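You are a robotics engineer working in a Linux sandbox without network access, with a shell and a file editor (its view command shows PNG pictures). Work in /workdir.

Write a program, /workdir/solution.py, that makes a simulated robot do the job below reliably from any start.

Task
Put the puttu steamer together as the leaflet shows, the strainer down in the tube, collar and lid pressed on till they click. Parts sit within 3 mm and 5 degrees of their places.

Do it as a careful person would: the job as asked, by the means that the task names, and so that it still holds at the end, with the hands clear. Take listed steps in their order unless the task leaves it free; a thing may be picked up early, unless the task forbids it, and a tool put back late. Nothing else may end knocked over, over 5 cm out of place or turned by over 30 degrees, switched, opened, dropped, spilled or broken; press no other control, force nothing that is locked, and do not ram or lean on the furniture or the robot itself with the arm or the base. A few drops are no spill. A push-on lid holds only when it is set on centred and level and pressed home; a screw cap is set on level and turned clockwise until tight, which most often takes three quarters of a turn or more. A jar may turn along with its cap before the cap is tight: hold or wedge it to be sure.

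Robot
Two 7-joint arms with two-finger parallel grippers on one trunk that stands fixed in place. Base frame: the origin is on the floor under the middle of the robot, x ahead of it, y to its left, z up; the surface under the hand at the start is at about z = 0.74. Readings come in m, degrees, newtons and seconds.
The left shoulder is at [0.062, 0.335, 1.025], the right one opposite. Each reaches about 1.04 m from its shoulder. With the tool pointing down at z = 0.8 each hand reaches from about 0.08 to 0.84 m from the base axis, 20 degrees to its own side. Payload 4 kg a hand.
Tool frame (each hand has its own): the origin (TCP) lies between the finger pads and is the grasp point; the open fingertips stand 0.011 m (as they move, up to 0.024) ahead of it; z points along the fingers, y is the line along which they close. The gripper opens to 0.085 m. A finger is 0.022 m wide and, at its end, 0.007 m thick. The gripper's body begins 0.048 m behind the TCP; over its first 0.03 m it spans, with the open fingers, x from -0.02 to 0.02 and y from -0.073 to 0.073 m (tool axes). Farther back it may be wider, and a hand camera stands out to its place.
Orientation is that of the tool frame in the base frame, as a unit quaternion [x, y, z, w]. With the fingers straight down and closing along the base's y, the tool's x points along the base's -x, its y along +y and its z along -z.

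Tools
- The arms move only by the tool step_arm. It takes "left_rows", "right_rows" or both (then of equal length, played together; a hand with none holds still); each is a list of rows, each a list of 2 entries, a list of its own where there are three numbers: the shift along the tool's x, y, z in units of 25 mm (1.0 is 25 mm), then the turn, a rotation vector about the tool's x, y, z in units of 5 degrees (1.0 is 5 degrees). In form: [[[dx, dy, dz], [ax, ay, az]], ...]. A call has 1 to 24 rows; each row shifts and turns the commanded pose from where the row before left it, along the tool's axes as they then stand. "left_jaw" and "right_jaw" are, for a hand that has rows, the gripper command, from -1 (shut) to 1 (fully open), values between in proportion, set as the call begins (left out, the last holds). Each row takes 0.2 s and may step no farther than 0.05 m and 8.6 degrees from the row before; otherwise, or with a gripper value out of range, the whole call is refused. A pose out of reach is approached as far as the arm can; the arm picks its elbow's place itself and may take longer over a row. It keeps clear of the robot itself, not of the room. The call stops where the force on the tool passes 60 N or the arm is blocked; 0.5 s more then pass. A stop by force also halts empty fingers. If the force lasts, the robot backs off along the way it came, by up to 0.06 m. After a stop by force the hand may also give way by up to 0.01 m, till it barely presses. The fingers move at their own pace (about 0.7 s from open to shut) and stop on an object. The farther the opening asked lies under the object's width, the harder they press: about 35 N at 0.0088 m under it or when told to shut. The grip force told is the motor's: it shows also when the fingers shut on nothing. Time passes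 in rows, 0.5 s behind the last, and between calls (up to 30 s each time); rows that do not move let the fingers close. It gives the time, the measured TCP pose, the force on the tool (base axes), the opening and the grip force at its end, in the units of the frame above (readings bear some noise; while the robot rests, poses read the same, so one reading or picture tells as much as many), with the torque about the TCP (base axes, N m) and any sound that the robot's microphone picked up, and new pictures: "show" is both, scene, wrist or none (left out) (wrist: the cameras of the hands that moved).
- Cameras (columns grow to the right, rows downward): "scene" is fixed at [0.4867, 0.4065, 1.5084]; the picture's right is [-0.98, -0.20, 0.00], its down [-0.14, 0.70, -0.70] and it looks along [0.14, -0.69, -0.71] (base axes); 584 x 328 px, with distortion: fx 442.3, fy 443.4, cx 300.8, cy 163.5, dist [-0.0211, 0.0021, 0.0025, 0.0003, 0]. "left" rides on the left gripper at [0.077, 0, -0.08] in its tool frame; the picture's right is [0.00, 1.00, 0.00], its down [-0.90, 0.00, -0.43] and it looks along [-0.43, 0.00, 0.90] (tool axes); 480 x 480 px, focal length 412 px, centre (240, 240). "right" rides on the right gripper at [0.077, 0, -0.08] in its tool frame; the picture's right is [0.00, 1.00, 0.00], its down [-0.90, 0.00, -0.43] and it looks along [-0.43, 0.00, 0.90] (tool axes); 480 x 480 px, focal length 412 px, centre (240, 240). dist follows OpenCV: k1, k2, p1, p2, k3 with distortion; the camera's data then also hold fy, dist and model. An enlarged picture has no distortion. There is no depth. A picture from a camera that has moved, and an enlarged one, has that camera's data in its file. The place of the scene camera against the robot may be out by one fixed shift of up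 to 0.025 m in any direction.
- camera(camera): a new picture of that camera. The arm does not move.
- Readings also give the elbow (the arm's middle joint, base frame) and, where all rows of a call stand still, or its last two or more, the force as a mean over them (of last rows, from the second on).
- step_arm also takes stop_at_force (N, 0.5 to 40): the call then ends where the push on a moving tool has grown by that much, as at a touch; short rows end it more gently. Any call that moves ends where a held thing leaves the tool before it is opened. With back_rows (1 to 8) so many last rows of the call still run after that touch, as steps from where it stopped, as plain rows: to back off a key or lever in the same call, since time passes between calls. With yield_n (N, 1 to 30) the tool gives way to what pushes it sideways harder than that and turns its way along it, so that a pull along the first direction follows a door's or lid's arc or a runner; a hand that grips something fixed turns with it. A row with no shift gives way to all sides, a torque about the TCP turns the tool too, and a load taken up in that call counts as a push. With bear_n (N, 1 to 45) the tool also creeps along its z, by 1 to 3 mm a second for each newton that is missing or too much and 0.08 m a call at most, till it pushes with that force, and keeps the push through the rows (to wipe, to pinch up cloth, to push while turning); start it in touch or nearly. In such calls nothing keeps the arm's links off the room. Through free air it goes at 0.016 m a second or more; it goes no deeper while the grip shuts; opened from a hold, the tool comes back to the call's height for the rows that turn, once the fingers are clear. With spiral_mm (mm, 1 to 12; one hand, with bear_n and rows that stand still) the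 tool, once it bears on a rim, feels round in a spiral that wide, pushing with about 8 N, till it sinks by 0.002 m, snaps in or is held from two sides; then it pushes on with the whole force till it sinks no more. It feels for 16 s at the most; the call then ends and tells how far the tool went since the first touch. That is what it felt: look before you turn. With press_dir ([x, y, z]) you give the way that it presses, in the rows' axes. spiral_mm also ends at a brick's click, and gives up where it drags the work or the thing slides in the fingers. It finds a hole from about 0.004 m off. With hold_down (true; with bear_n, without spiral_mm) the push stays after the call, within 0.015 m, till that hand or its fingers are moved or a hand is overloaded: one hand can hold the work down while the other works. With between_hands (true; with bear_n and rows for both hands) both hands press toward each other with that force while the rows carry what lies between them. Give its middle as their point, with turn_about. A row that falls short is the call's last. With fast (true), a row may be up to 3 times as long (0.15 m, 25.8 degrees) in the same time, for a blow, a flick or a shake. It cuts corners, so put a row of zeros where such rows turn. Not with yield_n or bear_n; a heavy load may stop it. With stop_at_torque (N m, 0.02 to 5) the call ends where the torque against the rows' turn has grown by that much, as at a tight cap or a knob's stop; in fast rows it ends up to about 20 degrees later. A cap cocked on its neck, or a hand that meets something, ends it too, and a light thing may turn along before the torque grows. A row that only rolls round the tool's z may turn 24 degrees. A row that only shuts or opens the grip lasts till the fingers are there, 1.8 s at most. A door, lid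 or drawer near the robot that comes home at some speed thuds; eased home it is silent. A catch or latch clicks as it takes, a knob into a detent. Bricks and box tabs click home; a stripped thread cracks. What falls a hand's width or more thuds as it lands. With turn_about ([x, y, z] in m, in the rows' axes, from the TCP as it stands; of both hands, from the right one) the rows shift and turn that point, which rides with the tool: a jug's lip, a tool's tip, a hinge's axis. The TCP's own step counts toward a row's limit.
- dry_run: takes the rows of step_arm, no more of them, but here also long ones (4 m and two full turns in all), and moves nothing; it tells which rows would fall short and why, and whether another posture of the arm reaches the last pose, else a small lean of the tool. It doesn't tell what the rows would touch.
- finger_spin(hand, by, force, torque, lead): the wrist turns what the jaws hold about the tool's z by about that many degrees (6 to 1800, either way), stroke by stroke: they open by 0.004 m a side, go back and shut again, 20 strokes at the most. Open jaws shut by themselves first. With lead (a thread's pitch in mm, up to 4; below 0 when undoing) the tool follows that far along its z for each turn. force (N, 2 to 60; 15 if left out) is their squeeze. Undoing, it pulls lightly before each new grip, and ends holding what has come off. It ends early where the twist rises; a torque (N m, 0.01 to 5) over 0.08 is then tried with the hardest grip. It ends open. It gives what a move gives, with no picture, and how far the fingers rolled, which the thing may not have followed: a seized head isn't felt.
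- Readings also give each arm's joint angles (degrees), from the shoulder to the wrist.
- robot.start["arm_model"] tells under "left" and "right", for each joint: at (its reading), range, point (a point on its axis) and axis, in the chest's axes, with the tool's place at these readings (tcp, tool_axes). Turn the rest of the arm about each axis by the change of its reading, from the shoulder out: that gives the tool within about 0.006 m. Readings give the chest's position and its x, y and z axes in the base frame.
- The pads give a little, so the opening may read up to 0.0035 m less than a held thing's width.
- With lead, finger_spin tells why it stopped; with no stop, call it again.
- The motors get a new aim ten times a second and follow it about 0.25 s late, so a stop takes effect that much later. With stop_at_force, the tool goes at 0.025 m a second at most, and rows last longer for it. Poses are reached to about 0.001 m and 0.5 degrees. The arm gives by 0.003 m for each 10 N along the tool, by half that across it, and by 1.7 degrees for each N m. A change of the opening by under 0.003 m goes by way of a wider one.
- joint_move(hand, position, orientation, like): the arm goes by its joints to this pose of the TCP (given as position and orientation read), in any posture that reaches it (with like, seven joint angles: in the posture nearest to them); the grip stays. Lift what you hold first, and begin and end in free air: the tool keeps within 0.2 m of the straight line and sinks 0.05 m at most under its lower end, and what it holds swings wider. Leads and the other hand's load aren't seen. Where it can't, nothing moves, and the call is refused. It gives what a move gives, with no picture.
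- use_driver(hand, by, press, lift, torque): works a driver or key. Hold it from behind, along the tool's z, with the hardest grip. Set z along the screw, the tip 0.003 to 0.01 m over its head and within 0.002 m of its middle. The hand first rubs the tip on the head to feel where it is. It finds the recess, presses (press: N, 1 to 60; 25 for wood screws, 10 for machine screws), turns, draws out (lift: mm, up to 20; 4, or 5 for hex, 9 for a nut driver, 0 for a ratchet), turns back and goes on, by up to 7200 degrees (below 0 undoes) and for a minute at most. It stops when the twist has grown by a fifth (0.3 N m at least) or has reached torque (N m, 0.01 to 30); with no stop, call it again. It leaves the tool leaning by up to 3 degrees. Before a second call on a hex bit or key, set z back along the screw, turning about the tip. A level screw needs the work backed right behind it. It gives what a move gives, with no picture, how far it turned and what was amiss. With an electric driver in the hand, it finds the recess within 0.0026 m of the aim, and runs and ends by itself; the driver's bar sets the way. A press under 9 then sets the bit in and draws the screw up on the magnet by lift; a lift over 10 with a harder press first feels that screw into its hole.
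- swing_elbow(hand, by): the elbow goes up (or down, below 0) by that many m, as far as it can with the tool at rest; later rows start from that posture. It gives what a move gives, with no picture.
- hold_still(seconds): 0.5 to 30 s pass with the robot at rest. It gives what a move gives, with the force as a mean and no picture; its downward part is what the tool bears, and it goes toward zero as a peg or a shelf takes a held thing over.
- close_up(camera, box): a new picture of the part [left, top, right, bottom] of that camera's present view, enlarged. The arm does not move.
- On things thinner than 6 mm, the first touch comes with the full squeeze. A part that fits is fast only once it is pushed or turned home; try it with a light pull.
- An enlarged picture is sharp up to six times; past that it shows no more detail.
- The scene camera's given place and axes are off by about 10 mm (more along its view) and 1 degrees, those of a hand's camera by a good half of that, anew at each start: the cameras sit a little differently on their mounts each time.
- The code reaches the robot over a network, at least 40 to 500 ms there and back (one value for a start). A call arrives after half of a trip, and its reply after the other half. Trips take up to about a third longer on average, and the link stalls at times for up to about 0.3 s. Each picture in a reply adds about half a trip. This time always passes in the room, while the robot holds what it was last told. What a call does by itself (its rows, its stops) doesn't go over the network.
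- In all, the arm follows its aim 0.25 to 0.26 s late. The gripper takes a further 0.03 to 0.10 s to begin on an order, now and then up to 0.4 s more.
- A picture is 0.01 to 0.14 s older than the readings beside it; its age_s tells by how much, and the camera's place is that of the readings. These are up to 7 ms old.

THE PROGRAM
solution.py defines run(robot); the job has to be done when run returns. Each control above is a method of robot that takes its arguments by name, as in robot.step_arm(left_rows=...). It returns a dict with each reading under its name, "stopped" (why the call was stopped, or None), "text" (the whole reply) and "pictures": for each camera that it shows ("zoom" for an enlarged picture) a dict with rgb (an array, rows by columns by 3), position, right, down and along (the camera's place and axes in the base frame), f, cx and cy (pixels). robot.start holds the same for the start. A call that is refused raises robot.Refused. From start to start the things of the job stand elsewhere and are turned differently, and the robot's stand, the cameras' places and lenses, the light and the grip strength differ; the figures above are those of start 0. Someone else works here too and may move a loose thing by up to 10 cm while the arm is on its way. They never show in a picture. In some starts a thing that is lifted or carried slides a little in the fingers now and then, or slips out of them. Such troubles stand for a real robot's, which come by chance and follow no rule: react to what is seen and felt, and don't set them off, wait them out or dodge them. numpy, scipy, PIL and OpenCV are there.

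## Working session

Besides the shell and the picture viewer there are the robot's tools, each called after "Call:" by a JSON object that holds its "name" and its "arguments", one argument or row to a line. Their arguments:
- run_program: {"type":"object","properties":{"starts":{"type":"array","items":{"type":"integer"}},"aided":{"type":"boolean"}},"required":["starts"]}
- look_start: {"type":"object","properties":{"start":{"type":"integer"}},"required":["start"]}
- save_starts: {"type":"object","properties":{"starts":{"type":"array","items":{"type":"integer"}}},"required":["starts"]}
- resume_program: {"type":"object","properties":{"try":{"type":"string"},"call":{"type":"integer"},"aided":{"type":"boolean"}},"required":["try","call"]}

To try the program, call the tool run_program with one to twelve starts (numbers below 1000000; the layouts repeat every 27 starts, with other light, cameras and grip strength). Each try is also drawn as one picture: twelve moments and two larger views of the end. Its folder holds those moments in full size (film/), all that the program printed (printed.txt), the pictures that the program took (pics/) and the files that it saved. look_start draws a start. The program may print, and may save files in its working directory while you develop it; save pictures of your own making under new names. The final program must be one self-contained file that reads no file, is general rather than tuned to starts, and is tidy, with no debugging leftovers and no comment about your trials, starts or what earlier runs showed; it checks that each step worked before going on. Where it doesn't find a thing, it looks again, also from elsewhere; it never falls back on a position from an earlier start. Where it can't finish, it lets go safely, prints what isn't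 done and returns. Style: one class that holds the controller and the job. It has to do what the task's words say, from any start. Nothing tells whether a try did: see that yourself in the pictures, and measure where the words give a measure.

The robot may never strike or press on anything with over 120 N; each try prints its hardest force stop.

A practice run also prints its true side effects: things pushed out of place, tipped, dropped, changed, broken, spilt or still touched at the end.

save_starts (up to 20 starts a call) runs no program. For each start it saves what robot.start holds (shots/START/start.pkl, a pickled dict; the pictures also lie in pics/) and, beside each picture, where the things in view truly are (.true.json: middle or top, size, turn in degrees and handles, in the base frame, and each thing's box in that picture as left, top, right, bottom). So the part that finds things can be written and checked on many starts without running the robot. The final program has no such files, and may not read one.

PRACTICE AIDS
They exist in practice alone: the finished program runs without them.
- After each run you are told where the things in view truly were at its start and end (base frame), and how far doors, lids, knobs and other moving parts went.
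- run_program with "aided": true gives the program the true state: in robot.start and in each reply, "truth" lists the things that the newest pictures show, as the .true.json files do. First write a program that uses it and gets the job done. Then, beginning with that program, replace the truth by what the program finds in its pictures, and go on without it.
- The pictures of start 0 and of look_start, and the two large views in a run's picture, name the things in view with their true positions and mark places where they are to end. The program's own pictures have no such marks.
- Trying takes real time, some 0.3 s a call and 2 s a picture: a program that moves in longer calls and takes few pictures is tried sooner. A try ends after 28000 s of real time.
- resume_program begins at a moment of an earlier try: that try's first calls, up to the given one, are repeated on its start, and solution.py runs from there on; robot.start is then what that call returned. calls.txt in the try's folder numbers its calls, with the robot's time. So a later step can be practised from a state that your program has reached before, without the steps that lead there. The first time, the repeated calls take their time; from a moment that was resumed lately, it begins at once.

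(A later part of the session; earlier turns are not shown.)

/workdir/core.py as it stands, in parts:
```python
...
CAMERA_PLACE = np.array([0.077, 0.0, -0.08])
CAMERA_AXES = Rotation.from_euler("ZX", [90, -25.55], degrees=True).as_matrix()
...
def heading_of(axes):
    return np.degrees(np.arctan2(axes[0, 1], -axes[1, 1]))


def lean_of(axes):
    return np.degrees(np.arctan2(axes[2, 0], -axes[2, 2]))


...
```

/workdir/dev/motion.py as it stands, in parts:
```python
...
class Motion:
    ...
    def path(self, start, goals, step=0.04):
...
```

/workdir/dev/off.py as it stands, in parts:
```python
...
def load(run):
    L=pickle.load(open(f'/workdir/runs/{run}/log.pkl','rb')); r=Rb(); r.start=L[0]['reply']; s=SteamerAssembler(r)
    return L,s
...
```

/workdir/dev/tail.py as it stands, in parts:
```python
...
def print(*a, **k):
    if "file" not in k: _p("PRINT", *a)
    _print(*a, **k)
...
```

```bash
cd /workdir; sed -n 860,1300p core.py
```

```text
            raise Setback("the pot was not found")
        self.handle, self.wall = self.find_handle(views), self.find_wall(views)

    def blank_things(self, view, name, above):
        """The picture without what the load and the other things, as far as they rise over that level, hide."""
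        view = dict(view)
        if self.held:
            blank_part(view, self.held, self.held_pose())
        for x, y, radius, bottom, top in self.obstacles(without=name)[:-len(self.clutter) or None]:
            points = circles([(radius, max(bottom, above)), (radius, top)], 16).reshape(-1, 3) + (x, y, 0)
            if top > above + 0.01 and ((points - view["place"]) @ view["axes"][:, 2]).min() > 0.01:
                blank_out(view, points)
        return view

    def clear_view(self, name):
        return self.blank_things(self.look(), name, self.level_of(name) + height_of(name))

    def put_at(self, name, place):
        """Notes the part's place; what is already put together moves as one."""
        stack = ["pot"] + self.done
        for other in stack if name in stack else [name]:
            self.places[other] = np.r_[place[:2], self.level_of(other)]

    def locate(self, name):
        """Updates the part's place from the present picture; returns how far off it was, or infinity if unseen."""
        guess = self.places[name]
        seen = sightings(self.clear_view(name), name, self.level_of(name), guess, 0.13)
        seen = [f for f in seen if np.linalg.norm((f["pose"][0] - guess)[:2]) < 0.003] or seen
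        if not seen:
            return np.inf
        found = seen[0]
        if name not in ["pot"] + self.done:
            stayed = np.linalg.norm((found["pose"][0] - guess)[:2]) < 0.006
            self.sighted[name] = (self.sighted.get(name, []) if stayed else []) + [found]
            self.calibrate()
            found = fit(found["view"], name, found["pose"])
        self.put_at(name, found["pose"][0])
        return np.linalg.norm((self.places[name] - guess)[:2])

    def look_around(self, name):
        """Goes from lookout to lookout and yields the pictures so far."""
        hanging = np.linalg.norm(self.in_hand[0]) if self.held else 0
        tops = [foot[2] + height_of(other) for other, foot in self.places.items() if other != self.held]
        lowest = max(tops) + hanging + 0.06
        views = []
        for (x, y, z), heading, lean in LOOKOUTS + MORE_LOOKOUTS:
            goal = (np.array([x, y, max(z, lowest)]), hand_axes(heading, lean))
            if self.route(goal, FULL_OPENING):
                self.travel(goal, None if self.held else FULL_OPENING)
                views.append(self.clear_view(name))
                yield views

    def search_steamer(self, name):
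        """Looks for the steamer, by that part of it, till two lookouts agree on its place."""
        for views in self.look_around(name):
            group = self.best_group(views, name)
            if len(group) > 1:
                self.put_at(name, np.mean([f["pose"][0] for f in group], 0))
                self.handle = self.find_handle(views)
                return
        raise Setback(f"the {name} was not found")

    def state_on_counter(self, views, name):
        """The part's state (middle, yaw, tilt); the whole counter is combed unless it is seen to stand."""
        group = self.best_group(views, name)
        places = np.reshape([f["pose"][0][:2] for f in group], (-1, 2))
        if (cdist(places, places) < 0.008).sum() <= len(places):
            places = np.array(list(product(np.arange(0.18, 0.84, 0.01), np.arange(self.wall, 0.25, 0.01))))
        rests = [(0, height_of(name) / 2)] + PARTS[name]["rests"]
        states = [(x, y, self.counter + height, yaw, np.radians(tilt)) for tilt, height in rests
                  for yaw in np.radians(range(0, 360 if tilt % 180 else 1, 12)) for x, y in places]
        state, merit = best_state([without_strangers(view) for view in views], name, np.array(states))
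        if merit < 0.27:
            raise Setback(f"the {name} was not found")
        return state

    def find_clutter(self, views):
        """Thin upright cylinders over all else on the counter: the space that stands out in nearly all views.

        From above, a wide thing seems as high as it is wide; so that it doesn't bar the hand, it counts as low.
        """
        xs, ys, zs = np.arange(0.3, 0.95, 0.01), np.arange(self.wall + 0.02, 0.3, 0.01), np.arange(0.005, 0.1, 0.01)
        points = np.stack(np.meshgrid(xs, ys, self.counter + zs, indexing="ij"), 3)
        seen, filled = 0, 0
        for view in views:
            pixels, rays = project(view, points), points - view["place"]
            ground = view["place"] + rays * (self.counter - view["place"][2]) / rays[..., 2:]
            free = sample(view["free"], pixels) * (ground[..., 1] > self.wall) * (ground[..., 0] > 0.3)
            seen, filled = seen + free, filled + free * sample(stands_out(view), pixels)
        solid = (filled > 1) & (filled >= 0.75 * seen)
        heights = (solid * (np.cumsum(~solid, 2) < 4) * (zs + 0.005)).max(2)
        inward = cv2.distanceTransform((heights > 0).astype(np.uint8), cv2.DIST_C, 3)
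        wide = cv2.dilate(inward, np.ones((9, 9))) > 3
        heights = np.where(wide, np.minimum(heights, 0.015 * inward.clip(max=3)), heights)
        tops = self.counter + heights - 0.004
        return [(xs[i], ys[j], 0.001, self.counter, tops[i, j]) for i, j in np.argwhere(heights)]

    def search_counter(self, name):
        """Looks for the part from all lookouts and maps what stands round it; returns its state."""
        self.go_to_middle()
        views = max(self.look_around(name), key=len, default=[])
        views = [self.blank_things(view, name, self.counter) for view in views]
        state = self.state_on_counter(views, name)
        for view in views:
            blank_part(view, name, pose_of(name, state))
        self.clutter = self.find_clutter(views)
        return state

    def held_pose(self):
        position, axes = self.hand()
        return position + axes @ self.in_hand[0], axes @ self.in_hand[1]

    def hold_at(self, pose):
        self.in_hand = seen_from(self.hand(), pose)

    def check_hold(self):
        """Measures anew how the held part sits in the fingers.

        Rings within its outline mimic a lower or tilted part, so fits that keep it high and straight win.
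        """
        view, (foot, axes), part = self.look(), self.held_pose(), PARTS[self.held]
        grip, hinge = foot + axes[:, 2] * (part["tips"] + 0.005), self.hand()[1][:, 1]
        swings = [(0, 1e-4)] + [(swing, 0.05) for swing in (0, -0.1, 0.1) if part["swings"]]
        best = (-np.inf, (foot, axes))
        for slide, (swing, tilt) in product((0, 0.006, -0.006, 0.012), swings):
            guess = grip + turn(hinge * swing) @ (foot - grip) - slide * UP, turn(hinge * swing) @ axes
            found = fit(view, self.held, guess, rise=0.005, tilt=tilt)
            risen, tipped = found["pose"][0][2] - foot[2], tilt_of(axes.T @ found["pose"][1])
            worth = found["merits"].sum() + 25 * min(risen, 0) - 0.03 * tipped
            if found["merits"][0] > 0.55 and worth > best[0]:
                best = (worth, found["pose"])
            if all(found["merits"] > (0.75, 0.4)) and abs(risen) < 0.002 and tipped < 3:
                break
        self.hold_at(best[1])

    def inspect(self, name):
        """How far the part's top is from its place on the steamer, and its tilt; None if it is not seen there."""
        if name == "strainer":
            self.locate("tube")
        view, seat, mouth = self.look(), self.seat_of(name), self.mouth_of(name)
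        if name == "strainer":
            fits = [fit(view, name, (seat, LEVEL), rise=1e-4, tilt=0.05)]
            fits = [f for f in fits if f["merits"][1] > 0.55]
        else:
            guesses = [seat] + [place for level, within in ((seat[2], 0.12), (mouth[2], 0.03))
                                for place in ring_places(view, name, level, seat, within, 2)]
            fits = [fit(view, name, (guess, LEVEL), off=0.006, rise=0.005, tilt=0.1) for guess in guesses]
            fits = [f for f in fits if f["merits"][0] > 0.55 and f["merits"][1] > 0.4]
        if not fits:
            return None
        foot, axes = max(fits, key=lambda f: f["merits"].sum())["pose"]
        self.places[name] = foot + (axes[:, 2] - UP) * height_of(name)
        if name != "strainer" and foot[2] < seat[2] + 0.005 and tilt_of(axes) < 4:
            self.put_at("pot", foot)
        return self.places[name] - self.seat_of(name), 0 if name == "strainer" else tilt_of(axes)

    # ---- the job ----

    def hand_pose_for(self, foot, heading=None):
        """The hand's pose that has the held part upright with its foot there."""
        axes, axis = self.hand()[1], self.held_pose()[1][:, 2]
        axes = turn(np.cross(axis, UP)) @ axes
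        if heading is not None:
            axes = turn(np.radians(heading - heading_of(axes)) * UP) @ axes
        return foot - axes @ self.in_hand[0], axes

    def reach_for(self, name, axes, back):
        """Brings the open fingers round the part, looking on the way; returns whether it stayed where it was."""
        part = PARTS[name]
        near = 0.008 + (height_of(name) - part["tips"]) * back[2] + 0.6 * part["width"] * np.hypot(*back[:2])
        self.travel(grasp_pose(name, self.places[name] + 0.085 * back, axes), part["opening"])
        off = self.locate(name)
        if off == np.inf:
            del self.places[name]
            return False
        for out in (near + 0.004, near, near):
            goal = grasp_pose(name, self.places[name] + out * back, axes)
            way = goal[0] - self.hand()[0]
            if off < 0.008 and abs(way @ axes[:, 1]) + 0.2 * np.linalg.norm(way) > 0.002:
                self.move(goal)
                off = self.locate(name)
        if off > 0.008:
            return False
        touched = self.move(grasp_pose(name, self.places[name], axes), step=0.004, stop_at_force=4)
        if touched or 0.005 < self.locate(name) < np.inf:
            self.shift(0.05 * back)
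            return False
        return True

    def grip(self, name, pose, width, tolerance=0.004):
        """Shuts the fingers on the part, which has that pose and width; returns whether they hold it."""
        opening = self.now["right_width"]
        self.set_fingers(0)
        if abs(self.now["right_width"] - width) > tolerance:
            self.set_fingers(opening)
            return False
        self.held, self.grip_width = name, self.now["right_width"]
        self.hold_at(pose)
        if name in self.sighted:
            self.sighted_before.append(self.sighted.pop(name))
        return True

    def stand_in_open(self, name, state):
        """Takes the fallen or hemmed-in part from the counter and puts it down upright on a free spot."""
        width, clutter = PARTS[name]["across"][0], self.clutter
        opening = min(width + 0.024, FULL_OPENING)
        for _ in range(3):
            pose = pose_of(name, state)
            grasp, back = self.plan_lift(name, pose, opening)
            self.clutter = clutter + [(x, y, 0, self.counter, z) for x, y, z, _ in part_balls(name, pose)]
            self.travel((grasp[0] + 0.085 * back, grasp[1]), opening)
            self.clutter = clutter
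            closer, merit = best_state([self.blank_things(self.look(), name, self.counter + 0.04)], name, state[None])
            off, state = closer[:3] - state[:3], closer
            if merit < 0.18 or np.linalg.norm(off) < 0.006:
                break
        if merit < 0.18:
            raise Setback(f"the {name} does not lie where it was seen")
        way = [(grasp[0] + off + out * back, grasp[1]) for out in (0.06, 0)]
        touched = self.move(*way, step=0.005, stop_at_force=3)
        gripped = not touched and self.grip(name, pose_of(name, state), width, tolerance=0.7 * width)
        self.shift(0.07 * back, step=0.01)
        if not gripped:
            raise Setback(f"the {name} could not be gripped")
        self.put_down()

    def take(self, name):
        """Picks the part up from the counter; returns the heading for setting it in."""
        for _ in range(6):
            if name not in self.places:
                state = self.search_counter(name)
                if state[4]:
                    self.stand_in_open(name, state)
                    continue
                self.put_at(name, state)
            plan = self.plan(name)
            if plan is None:
                self.stand_in_open(name, np.r_[self.places[name] + height_of(name) / 2 * UP, 0, 0])
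                continue
            axes, back, set_heading = plan
            if self.reach_for(name, axes, back):
                gripped = self.grip(name, (self.places[name], LEVEL), PARTS[name]["width"])
                self.shift(0.05 * back, step=0.015)
                if gripped:
                    self.check_hold()
                    return set_heading
        raise Setback(f"the {name} could not be taken")

    def find_mouth(self, name, heading):
        """Carries the part to where the camera sees the mouth that it goes into, and measures both."""
        base = PARTS[name]["on"]
        for _ in range(4):
            axes = self.hand_pose_for(0, heading)[1]
            self.travel(self.hand_pose_for(self.stand_off(name, axes), heading))
            self.check_hold()
            off = self.locate(base)
            if off < 0.015:
                return
            if off == np.inf:
                self.search_steamer(base)
        raise Setback(f"the {base} is not to be seen")

    def centre_over(self, point):
        """Brings the held part's foot over the point; corrections are halved, as part of each miss is chance."""
        self.move(self.hand_pose_for(point + 0.015 * UP), step=0.02)
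        self.check_hold()
        for share in (0.7, 0.5, 0.5):
            foot = self.held_pose()[0]
            self.move(self.hand_pose_for(np.r_[(foot + share * (point - foot))[:2], point[2] + 0.004]), step=0.01)
            self.check_hold()
            if np.linalg.norm((self.held_pose()[0] - point)[:2]) < 0.001:
                break

    def lower_in(self, name):
        """Lowers the held part and, once it has entered, pushes it on; returns how far short of its seat it ends."""
        mouth, seat, clicks = self.mouth_of(name), self.seat_of(name), PARTS[name]["clicks"]
        touched = self.shift((seat[2] - 0.008 - self.held_pose()[0][2]) * UP, step=0.003, stop_at_force=3)
        self.check_hold()
        level = self.held_pose()[0][2]
        if not touched:
            return np.inf
        if level < mouth[2] - 0.0025 and (self.clicks < 1 if clicks else level > seat[2] + 0.003):
            self.shift(-0.024 * UP, step=0.0011, stop_at_force=14 if clicks else 9)
            self.check_hold()
        return self.held_pose()[0][2] - seat[2]

    def set_in(self, name, heading):
        """Brings the held part onto its seat; if it catches on the rim, tries again, later a little to the side."""
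        self.clicks = 0
        for side in [0, 0] + [0.0016 * turn(angle * UP)[0] for angle in np.radians([0, 180, 60, 240, 120, 300])]:
            self.find_mouth(name, heading)
            mouth = self.mouth_of(name)
            self.centre_over(mouth + side)
            if -0.009 < self.lower_in(name) < 0.007 or PARTS[name]["clicks"] and self.clicks > 0:
                self.let_go(room=min(0.012, 0.4 * self.grip_width))
                return
            self.shift((mouth[2] + 0.015 - self.held_pose()[0][2]) * UP, step=0.01)
        raise Setback(f"the {name} does not go in")

    def let_go(self, room=0.012):
        """Opens the fingers by that much and lifts them off the part."""
        top, self.held = part_balls(self.held, self.held_pose())[:, 2].max(), None
        self.set_fingers(self.grip_width + room)
        self.shift((max(top - self.hand()[0][2], 0) + 0.045) * UP, step=0.015)

    def put_down(self):
        """Stands the held part on the counter; one that can't be turned upright is laid down for a better grasp."""
        if not self.held:
            return
        name, standing = self.held, self.plan_landing(upright=True)
        landing = standing or self.plan_landing(upright=False)
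        if landing is None:
            raise Setback(f"there is no room to put the {name} down")
        self.travel((landing[0] + 0.04 * UP, landing[1]))
        self.move((landing[0] - 0.004 * UP, landing[1]), step=0.003, stop_at_force=2)
        self.places.pop(name, None)
        if standing:
            self.put_at(name, self.held_pose()[0])
        self.let_go(room=0.03)

    def hover(self, name, foot):
        """Brings the open fingers above the part whose foot is there, on the steamer; returns the hand's axes."""
        above = self.pose_at_pot(10, lambda axes: grasp_pose(name, foot + 0.06 * UP, axes))
        self.travel(above, PARTS[name]["opening"])
        return above[1]

    def grip_on_steamer(self, name):
        foot = self.places[name]
        touched = self.move(grasp_pose(name, foot, self.hover(name, foot)), step=0.004, stop_at_force=4)
        if touched or not self.grip(name, (foot, LEVEL), PARTS[name]["width"]):
            self.shift(0.05 * UP, step=0.015)
            raise Setback(f"the {name} could not be gripped on the steamer")

    def press_on(self, name, *forces):
        """Presses on the part's top with the fingertips, with one steady force after the other."""
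        top, span = np.r_[self.seat_of(name)[:2], self.places[name][2] + height_of(name)], PARTS[name]["span"]
        above, axes = self.pose_at_pot(5, lambda axes: touch_pose(top + 0.035 * UP, axes, span))
        self.travel((above, axes), span)
        self.move(touch_pose(top + 0.004 * UP, axes, span), step=0.004, look=False, stop_at_force=3)
        for force in forces:
            self.call("step_arm", right_rows=[STILL] * 12, bear_n=force, press_dir=(axes.T @ -UP).tolist())
        self.shift(0.045 * UP, step=0.015, look=False)

    def holds_fast(self, name):
        """Tries the part with a light pull: a fast one lifts what carries it, or clicks when it is set back."""
        unloaded = self.upward_force()
        self.grip_on_steamer(name)
        self.shift(0.004 * UP, step=0.001, look=False)
        weight = unloaded - self.upward_force()
        self.clicks = 0
        self.shift(-0.009 * UP, step=0.001, stop_at_force=2)
        self.let_go()
        return weight > 1.2 or self.clicks > 0

    def make_fast(self, name):
        """Checks that the part sits in its place and has clicked if it should; presses on it till it has."""
        clicks = PARTS[name]["clicks"]
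        for presses, force in enumerate([20, 26, 32, 0] if clicks else [8, 0]):
            seen = self.inspect(name)
            if seen is None:
                raise Setback(f"the {name} is not seen on the steamer")
            aside, above, tilt = np.linalg.norm(seen[0][:2]), seen[0][2], seen[1]
            if aside < 0.006 and above < 0.003 and tilt < 4:
                if not clicks or self.clicks > 0 or presses and self.holds_fast(name):
                    return
            if not force or aside > 0.008:
                break
            self.press_on(name, LIGHT_PUSH, force, LIGHT_PUSH)
            self.hover(name, self.seat_of(name))
        if not (clicks and self.holds_fast(name)):
            self.grip_on_steamer(name)
            self.shift((self.mouth_of(name)[2] + 0.02 - self.places[name][2]) * UP, step=0.005)
        raise Setback(f"the {name} is not home")

    def is_on_steamer(self, name):
        """After a setback, frees the hand and tells whether the part has ended up on the steamer."""
        if self.held:
            self.put_down()
            return False
        self.hover(name, self.seat_of(name))
        if self.inspect(name):
            return True
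        self.places.pop(name, None)
        return False

    def put_in_place(self, name):
        for attempt in range(ATTEMPTS):
            try:
                if attempt == 0 or not self.is_on_steamer(name):
                    self.set_in(name, self.take(name))
                self.make_fast(name)
                self.done.append(name)
                self.clutter = []
                self.put_at(name, self.places["tube" if name == "strainer" else name])
                return
            except Setback as setback:
                print(setback)
        raise Setback(f"giving up on the {name}")

    def settle(self):
        """A jolt can pop a part loose in its seat; under a light push on the lid it clicks in again."""
        for _ in range(3):
            self.clicks = 0
            self.press_on("lid", LIGHT_PUSH, LIGHT_PUSH + 1)
            if self.clicks >= 0:
                return
        raise Setback("the collar or the lid keeps popping loose")

    def let_down(self):
        """Lowers what the hand still holds till it touches something, and lets go."""
        if self.held:
            self.shift((self.counter - self.hand()[0][2]) * UP, step=0.005, stop_at_force=2)
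            self.let_go()

    def withdraw(self):
        if self.places:
            self.travel((MIDDLE + 0.08 * UP, hand_axes(0, 35)))

    def assemble(self):
        try:
            self.get_ready()
            self.survey()
            for name in STEPS:
                self.put_in_place(name)
            self.settle()
        except Setback as setback:
            print(setback)
        for last_step in (self.put_down, self.let_down, self.withdraw):
            try:
                last_step()
            except Setback as setback:
                print(setback)
        if self.done != STEPS:
            print("not done:", ", ".join(STEPS[len(self.done):]))


def run(robot):
    SteamerAssembler(robot).assemble()
```

View /workdir/runs/033_start130/film.png

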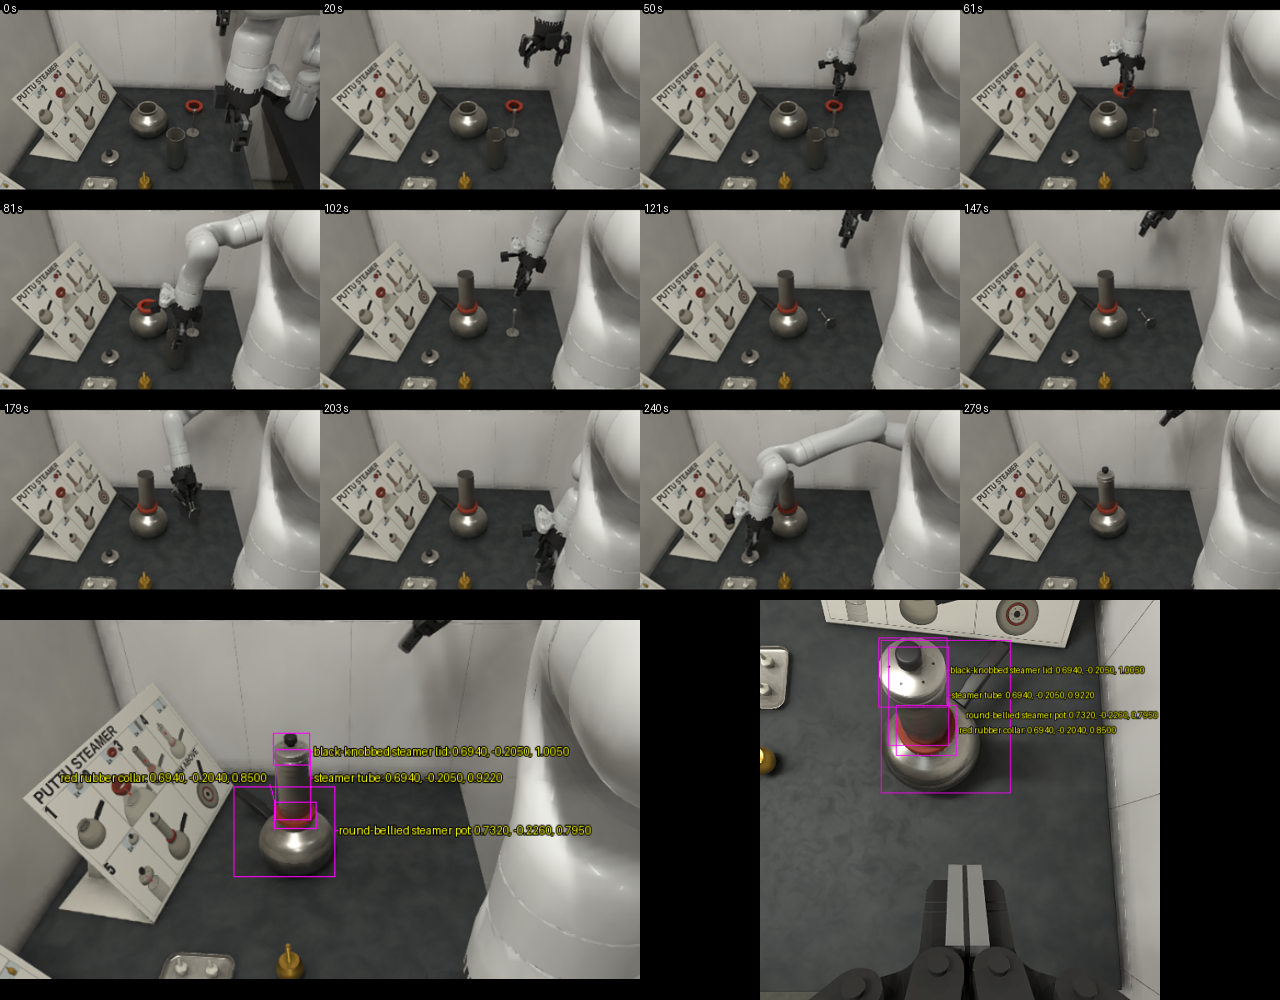

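```bash
cd /workdir; cut -c1-220 runs/033_start130/calls.txt | sed -n 1,140p; ls runs/033_start130/pics | head -100; cat dev/tail.py; cat mk.sh mkx.sh
```

```text
1 2.0 s step_arm
2 7.5 s step_arm
3 8.4 s step_arm
4 9.6 s joint_move
5 11.0 s step_arm
6 13.5 s step_arm
7 17.1 s step_arm
8 19.7 s step_arm
9 26.6 s step_arm
10 29.3 s step_arm
11 31.9 s step_arm
12 34.2 s step_arm
13 36.8 s step_arm
14 50.3 s step_arm
15 51.9 s step_arm
16 54.4 s step_arm
17 56.2 s step_arm
18 58.1 s step_arm
19 61.4 s step_arm
20 63.5 s step_arm
21 65.1 s step_arm
22 67.5 s step_arm
23 69.1 s step_arm
24 71.0 s step_arm
25 74.6 s step_arm
26 76.3 s step_arm
27 77.8 s step_arm
28 80.8 s step_arm
29 82.6 s step_arm
30 84.5 s step_arm
31 87.9 s step_arm
32 90.1 s step_arm
33 91.5 s step_arm
34 92.8 s step_arm
35 95.0 s step_arm
36 96.6 s step_arm
37 98.3 s step_arm
38 102.5 s step_arm
39 104.1 s step_arm
40 105.5 s step_arm
41 107.9 s step_arm
42 109.8 s step_arm
43 111.7 s step_arm
44 115.0 s step_arm
45 117.8 s step_arm
46 119.4 s joint_move
47 121.3 s step_arm
48 124.5 s step_arm
49 128.5 s step_arm
50 131.7 s step_arm
51 134.9 s step_arm
52 138.0 s step_arm
53 141.2 s step_arm
54 144.0 s step_arm
55 147.2 s step_arm
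56 159.1 s step_arm
57 163.8 s step_arm
58 165.7 s step_arm
59 168.2 s step_arm
60 172.5 s step_arm
61 174.5 s step_arm
62 176.9 s step_arm
63 179.4 s step_arm
64 181.9 s step_arm
65 186.7 s step_arm
66 190.5 s step_arm
67 192.3 s step_arm
68 195.2 s step_arm
69 198.6 s step_arm
70 200.2 s step_arm
71 202.8 s step_arm
72 204.7 s step_arm
73 206.6 s step_arm
74 210.9 s step_arm
75 213.1 s step_arm
76 214.5 s step_arm
77 215.9 s step_arm
78 221.6 s step_arm
79 226.9 s step_arm
80 227.8 s step_arm
81 230.3 s step_arm
82 232.0 s step_arm
83 233.6 s step_arm
84 238.4 s step_arm
85 240.2 s step_arm
86 242.9 s step_arm
87 244.8 s step_arm
88 246.7 s step_arm
89 250.7 s step_arm
90 253.1 s step_arm
91 254.4 s step_arm
92 257.0 s step_arm
93 260.7 s step_arm
94 262.4 s step_arm
95 264.0 s step_arm
96 266.2 s step_arm
97 268.6 s step_arm
98 271.7 s step_arm
99 274.8 s step_arm
100 276.1 s step_arm
101 279.1 s step_arm
000_left.json
000_left.png
000_right.json
000_right.png
000_scene.json
000_scene.png
006_right.json
006_right.png
007_right.json
007_right.png
009_right.json
009_right.png
010_right.json
010_right.png
012_right.json
012_right.png
014_right.json
014_right.png
015_right.json
015_right.png
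017_right.json
017_right.png
018_right.json
018_right.png
019_right.json
019_right.png
021_right.json
021_right.png
022_right.json
022_right.png
025_right.json
025_right.png
026_right.json
026_right.png
028_right.json
028_right.png
029_right.json
029_right.png
030_right.json
030_right.png
033_right.json
033_right.png
034_right.json
034_right.png
036_right.json
036_right.png
037_right.json
037_right.png
038_right.json
038_right.png
041_right.json
041_right.png
042_right.json
042_right.png
044_right.json
044_right.png
045_right.json
045_right.png
046_right.json
046_right.png
047_right.json
047_right.png
050_right.json
050_right.png
051_right.json
051_right.png
053_right.json
053_right.png
054_right.json
054_right.png
055_right.json
055_right.png
058_right.json
058_right.png
059_right.json
059_right.png
063_right.json
063_right.png
065_right.json
065_right.png
066_right.json
066_right.png
068_right.json
068_right.png
069_right.json
069_right.png
070_right.json
070_right.png
072_right.json
072_right.png
073_right.json
073_right.png
074_right.json
074_right.png
076_right.json
076_right.png
078_right.json
078_right.png
080_right.json
080_right.png


# ======== development logging (not part of the final program) ========
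import pickle as _pickle, time as _time, traceback as _tb, functools as _ft
_LOG, _TRUE, _OUT = [], {}, open("dev.txt", "w")
_KEYS = {"steamer pot": "pot", "steamer tube": "tube", "strainer": "strainer", "rubber collar": "collar", "steamer lid": "lid"}
np.set_printoptions(precision=1, suppress=True, linewidth=200)
def _p(*a):
    print(*a, file=_OUT, flush=True)
def _truth(r):
    for t in r.get("truth") or []:
        for k, n in _KEYS.items():
            if t["name"].endswith(k): _TRUE[n] = dict(t, t=r.get("t"))
def _cmp(name, pose):
    t = _TRUE.get(name)
    s = f"foot {pose[0] * 1000} tilt {tilt_of(pose[1]):.1f}"
    if not t: return s
    c = np.array(t["centre"], float)
    if name == "pot": c -= Rotation.from_euler("z", t["yaw"], degrees=True).apply([0.018, 0.0385, 0])
    return s + f" | err {(pose[0] + pose[1][:, 2] * height_of(name) / 2 - c) * 1000} tt {t['tilt']}"
_STD = ("t", "stopped", "text", "pictures", "truth", "chest position", "chest axes", "right joints allow a turn about the tool's z of", "left joints allow a turn about the tool's z of")
class _Spy:
    def __init__(s, robot): s._r = robot; s.start = robot.start; s.Refused = robot.Refused; s.n = 0; _truth(robot.start); _LOG.append(dict(tag="start", reply=dict(robot.start), truth=dict(_TRUE), pic=robot.start["pictures"].get("right")))
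    def __getattr__(s, name):
        def f(**k):
            r = getattr(s._r, name)(**k); s.n += 1; _truth(r)
            _LOG.append(dict(tag=f"{name[:4]}", args=k, reply=dict(r), truth=dict(_TRUE), pic=next(iter(r["pictures"].values()), None)))
            kk = " ".join(f"{a.replace('right_', '').replace('stop_at_force', 'saf')}={len(b) if a.endswith('rows') else np.round(b, 2).tolist() if isinstance(b, (list, float)) else b}" for a, b in k.items() if a not in ("hand", "show", "like", "orientation"))
            extra = [l[:150] for l in r["text"].split("\n") if l and not l.startswith(("left_", "right_", "t:", "chest", "truth", "right joints allow", "left joints allow", "stops so far", "stopped"))]
            if "right_position" in r:
                st = r["stopped"] or ""
                st = "touch" + st[14:17] if "changed by as much" in st else st[:170]
                _p(f"[{s.n}] t={r['t']} {name.replace('step_arm', '')} {kk} p={np.array(r['right_position']) * 1000} F={np.array(r['right_force'])} w={r['right_width'] * 1000:.1f}", "STOP " + st if st else "", *extra)
            return r
        return f
def _wrap(name, after):
    if not hasattr(SteamerAssembler, name): return
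    g = getattr(SteamerAssembler, name)
    def h(self, *a, **k):
        t0 = _time.process_time(); r = g(self, *a, **k)
        _p("    ", name, after(self, r, *a), f"({_time.process_time() - t0:.1f}s)" if _time.process_time() - t0 > 1 else ""); return r
    setattr(SteamerAssembler, name, h)
_last = {}
_fit0 = fit
def fit(*a, **k):
    r = _fit0(*a, **k); _last[r["name"]] = r; return r
_wrap("survey", lambda s, r: f"mount {s.mount_error[:3] * 1000} {np.degrees(s.mount_error[3:]).round(2).tolist()} counter {s.counter:.4f} wall {s.wall:.3f} handle {np.degrees(np.arctan2(s.handle[1], s.handle[0])):.0f}\n" + "\n".join(f"        {n} " + _cmp(n, (p, LEVEL)) for n, p in s.places.items()))
_wrap("plan", lambda s, r, n, *a: f"{n} heading NONE lean NONE" if r is None else f"{n} heading {heading_of(r[0]):.0f} lean {180 - tilt_of(r[0]):.0f} slant {np.degrees(np.arccos(r[1][2])):.0f} set {r[2]:.0f}")
_wrap("locate", lambda s, r, n, *a: f"{n} None" if r == np.inf else f"{n} off {r * 1000:.1f} " + _cmp(n, (s.places[n], LEVEL)))
_m = lambda n: f" m {(_last[n]['merits'] * 100).astype(int)} sh {(_last[n]['shown'] * 100).astype(int)}"
_wrap("check_hold", lambda s, r, *a: f"{s.in_hand[0] * 1000} " + _cmp(s.held, s.held_pose()) + _m(s.held))
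_wrap("travel", lambda s, r, *a: f"q={np.round(s.now['right_joint angles'])} elbow y {s.now['right_elbow'][1]}")
_wrap("inspect", lambda s, r, n: f"{n} " + ("None" if r is None else f"d={r[0] * 1000} tilt {r[1]:.1f} " + _cmp(n, (s.places[n], LEVEL))) + f" clicks {s.clicks}" + _m(n))
_wrap("lower_in", lambda s, r, n: f"{n} short {r * 1000:.1f}")
_wrap("press_on", lambda s, r, n, *f: f"{n} force {max(f)}")
_wrap("holds_fast", lambda s, r, n: f"{n} {r}")
_wrap("upward_force", lambda s, r: f"{r}")
_wrap("route", lambda s, r, *a: "None" if r is None else " ".join(str(np.round(w[0] * 1000).astype(int)) for w in r))
_wrap("search_steamer", lambda s, r, n: f"{n} " + _cmp(n, (s.places[n], LEVEL)))
_wrap("search_counter", lambda s, r, n: f"{n} yaw {np.degrees(r[3]):.0f} clutter {len(s.clutter)} " + _cmp(n, pose_of(n, r)))
_hl = lambda a: f"heading {heading_of(a):.0f} lean {np.degrees(np.arctan2(a[2, 0], -a[2, 2])):.0f}"
_wrap("plan_lift", lambda s, r, n, *a: f"{n} {r[0][0] * 1000} {_hl(r[0][1])} back {r[1]}")
_wrap("plan_landing", lambda s, r, *a: "None" if r is None else f"{r[0] * 1000} {_hl(r[1])} tilt {tilt_of(r[1] @ s.in_hand[1]):.0f}")
_bs0 = best_state
def best_state(*a):
    r = _bs0(*a); _p("     best_state", a[1], len(a[0]), len(a[2]), r[0][:3] * 1000, np.degrees(r[0][3:]), f"{r[1]:.2f}"); return r
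_print = print
def print(*a, **k):
    if "file" not in k: _p("PRINT", *a)
    _print(*a, **k)
_self = []
_wrap("get_ready", lambda s, r: _self.append(s))
#EXTRA#
_run0 = run
def run(robot):
    try:
        _run0(_Spy(robot))
    except Exception:
        _p(_tb.format_exc()); print(_tb.format_exc()[-200:])

    finally:
        _p("END", {n: (t["centre"], t["tilt"]) for n, t in _TRUE.items()})
        _pickle.dump(_LOG, open("log.pkl", "wb"))
#!/bin/bash
cd /workdir; cat core.py dev/tail.py > solution.py; python3 -m py_compile solution.py
#!/bin/bash
cd /workdir; python3 - "$1" <<'EOT'
import sys
open('solution.py','w').write(open('core.py').read()+open('dev/tail.py').read().replace('#EXTRA#',open(sys.argv[1]).read()))
EOT
python3 -m py_compile solution.py
```

```bash
cd /workdir; python3 - <<'E'
import json,glob,numpy as np,sys
sys.path.insert(0,'.')
from core import *
for f in sorted(glob.glob('runs/033_start130/pics/0[4-8]*_right.json')):
    d=json.load(open(f))
    if f.endswith('041_right.json'): print(d.keys())
    try:
        A=np.column_stack([d[k] for k in ('right','down','along')]); T=A@CAMERA_AXES.T
        print(f[-14:],np.round(np.array(d['position'])-T@CAMERA_PLACE,3),round(heading_of(T)),round(lean_of(T)),d.get('t'))
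    except Exception as e: print(f,e,d)
E
ls runs/033_start130/film; ls shots | head -50
```

```text
dict_keys(['position', 'right', 'down', 'along', 'f', 'cx', 'cy', 'age_s'])
041_right.json [ 0.58  -0.026  0.937] 0 10 None
042_right.json [ 0.627 -0.217  1.069] 11 10 None
044_right.json [ 0.692 -0.205  1.024] 11 10 None
045_right.json [ 0.693 -0.204  1.017] 11 10 None
046_right.json [ 0.693 -0.205  1.017] 11 10 None
047_right.json [ 0.693 -0.205  1.002] 11 10 None
050_right.json [ 0.693 -0.205  1.047] 11 10 None
051_right.json [ 0.509 -0.192  0.959] 0 15 None
053_right.json [ 0.512 -0.186  0.9  ] 0 15 None
054_right.json [ 0.511 -0.187  0.896] 0 15 None
055_right.json [ 0.511 -0.186  0.874] 0 15 None
058_right.json [ 0.509 -0.187  0.923] 0 15 None
059_right.json [ 0.692 -0.204  1.059] 11 10 None
063_right.json [ 0.5   -0.279  1.1  ] 0 15 None
065_right.json [ 0.56  -0.082  1.1  ] 50 28 None
066_right.json [ 0.641 -0.3    1.08 ] -45 28 None
068_right.json [ 0.451 -0.148  1.08 ] -80 5 None
069_right.json [ 0.419 -0.33   1.099] -20 8 None
070_right.json [ 0.44  -0.02   1.099] 20 15 None
072_right.json [0.659 0.082 1.062] 30 35 None
073_right.json [ 0.682 -0.142  1.097] 0 32 None
074_right.json [ 0.548 -0.359  1.102] -30 25 None
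076_right.json [ 0.537 -0.242  0.862] -65 -35 None
078_right.json [ 0.536 -0.246  0.777] -65 -35 None
080_right.json [ 0.537 -0.247  0.847] -65 -35 None
082_right.json [ 0.536 -0.244  0.847] -65 -35 None
083_right.json [ 0.535 -0.224  0.857] -62 -34 None
084_right.json [ 0.534 -0.211  0.864] -60 -32 None
085_right.json [ 0.532 -0.197  0.873] -58 -31 None
087_right.json [ 0.53  -0.184  0.883] -56 -29 None
088_right.json [0.432 0.048 0.814] 0 60 None
089_right.json [0.432 0.049 0.776] 0 60 None
00_0s.png
01_20s.png
02_50s.png
03_61s.png
04_81s.png
05_102s.png
06_121s.png
07_147s.png
08_179s.png
09_203s.png
10_240s.png
11_279s.png
0
1
10
11
12
13
14
15
16
17
18
19
2
20
21
22
23
24
25
26
3
4
5
6
7
8
9
```

```bash
cd /workdir; ./mk.sh; echo ok
```

```text
ok
```

Call:
{"name": "run_program", "arguments": {
  "starts": [130],
  "aided": true
}}

```text
start 130: the program ran to its end; ended at 609 s after 193 calls; force stops 0; side effects: none; picture: runs/034_start130/film.png
truly, at the start (base frame, m): round-bellied steamer pot middle [0.733, -0.226, 0.795], turned -93.0 degrees; steamer tube middle [0.582, -0.025, 0.817], turned 19.0 degrees; long-stemmed strainer middle [0.515, -0.187, 0.801], turned -45.0 degrees; red rubber collar middle [0.507, -0.335, 0.752], turned 89.0 degrees; black-knobbed steamer lid middle [0.814, -0.039, 0.759], turned -81.0 degrees; brass ball stem middle [0.674, 0.068, 0.779], turned 90.0 degrees; flat brass ring middle [0.654, 0.158, 0.747], turned -90.0 degrees; tall vase stem middle [0.694, 0.248, 0.785], turned 90.0 degrees; pointed brass finial middle [0.629, 0.343, 0.772], turned 90.0 degrees
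truly, at the end (base frame, m): round-bellied steamer pot middle [0.732, -0.226, 0.795], turned -93.0 degrees; steamer tube middle [0.695, -0.205, 0.922], turned 22.0 degrees; long-stemmed strainer middle [0.695, -0.204, 0.927], turned -34.0 degrees; red rubber collar middle [0.694, -0.205, 0.85], turned 100.0 degrees; black-knobbed steamer lid middle [0.74, -0.286, 0.76], turned -144.0 degrees; pointed brass finial middle [0.629, 0.343, 0.772], turned 90.0 degrees; tall vase stem middle [0.694, 0.248, 0.785], turned 90.0 degrees; brass lamp foot middle [0.754, 0.373, 0.778], turned 90.0 degrees; flat brass ring middle [0.654, 0.158, 0.747], turned -90.0 degrees
the strainer slipped out of the fingers
the lid slipped out of the fingers
the lid slipped out of the fingers
there is no safe way to take the lid
there is no safe way to take the lid
there is no safe way to take the lid
there is no safe way to take the lid
there is no safe way to take the lid
there is no safe way to take the lid
there is no safe way to take the lid
there is no safe way to take the lid
giving up on the lid
the arm was stopped in row 12 (right hand): the arm was blocked (upper arm on something outside); the commanded pose is now the measured one
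not done: lid
```

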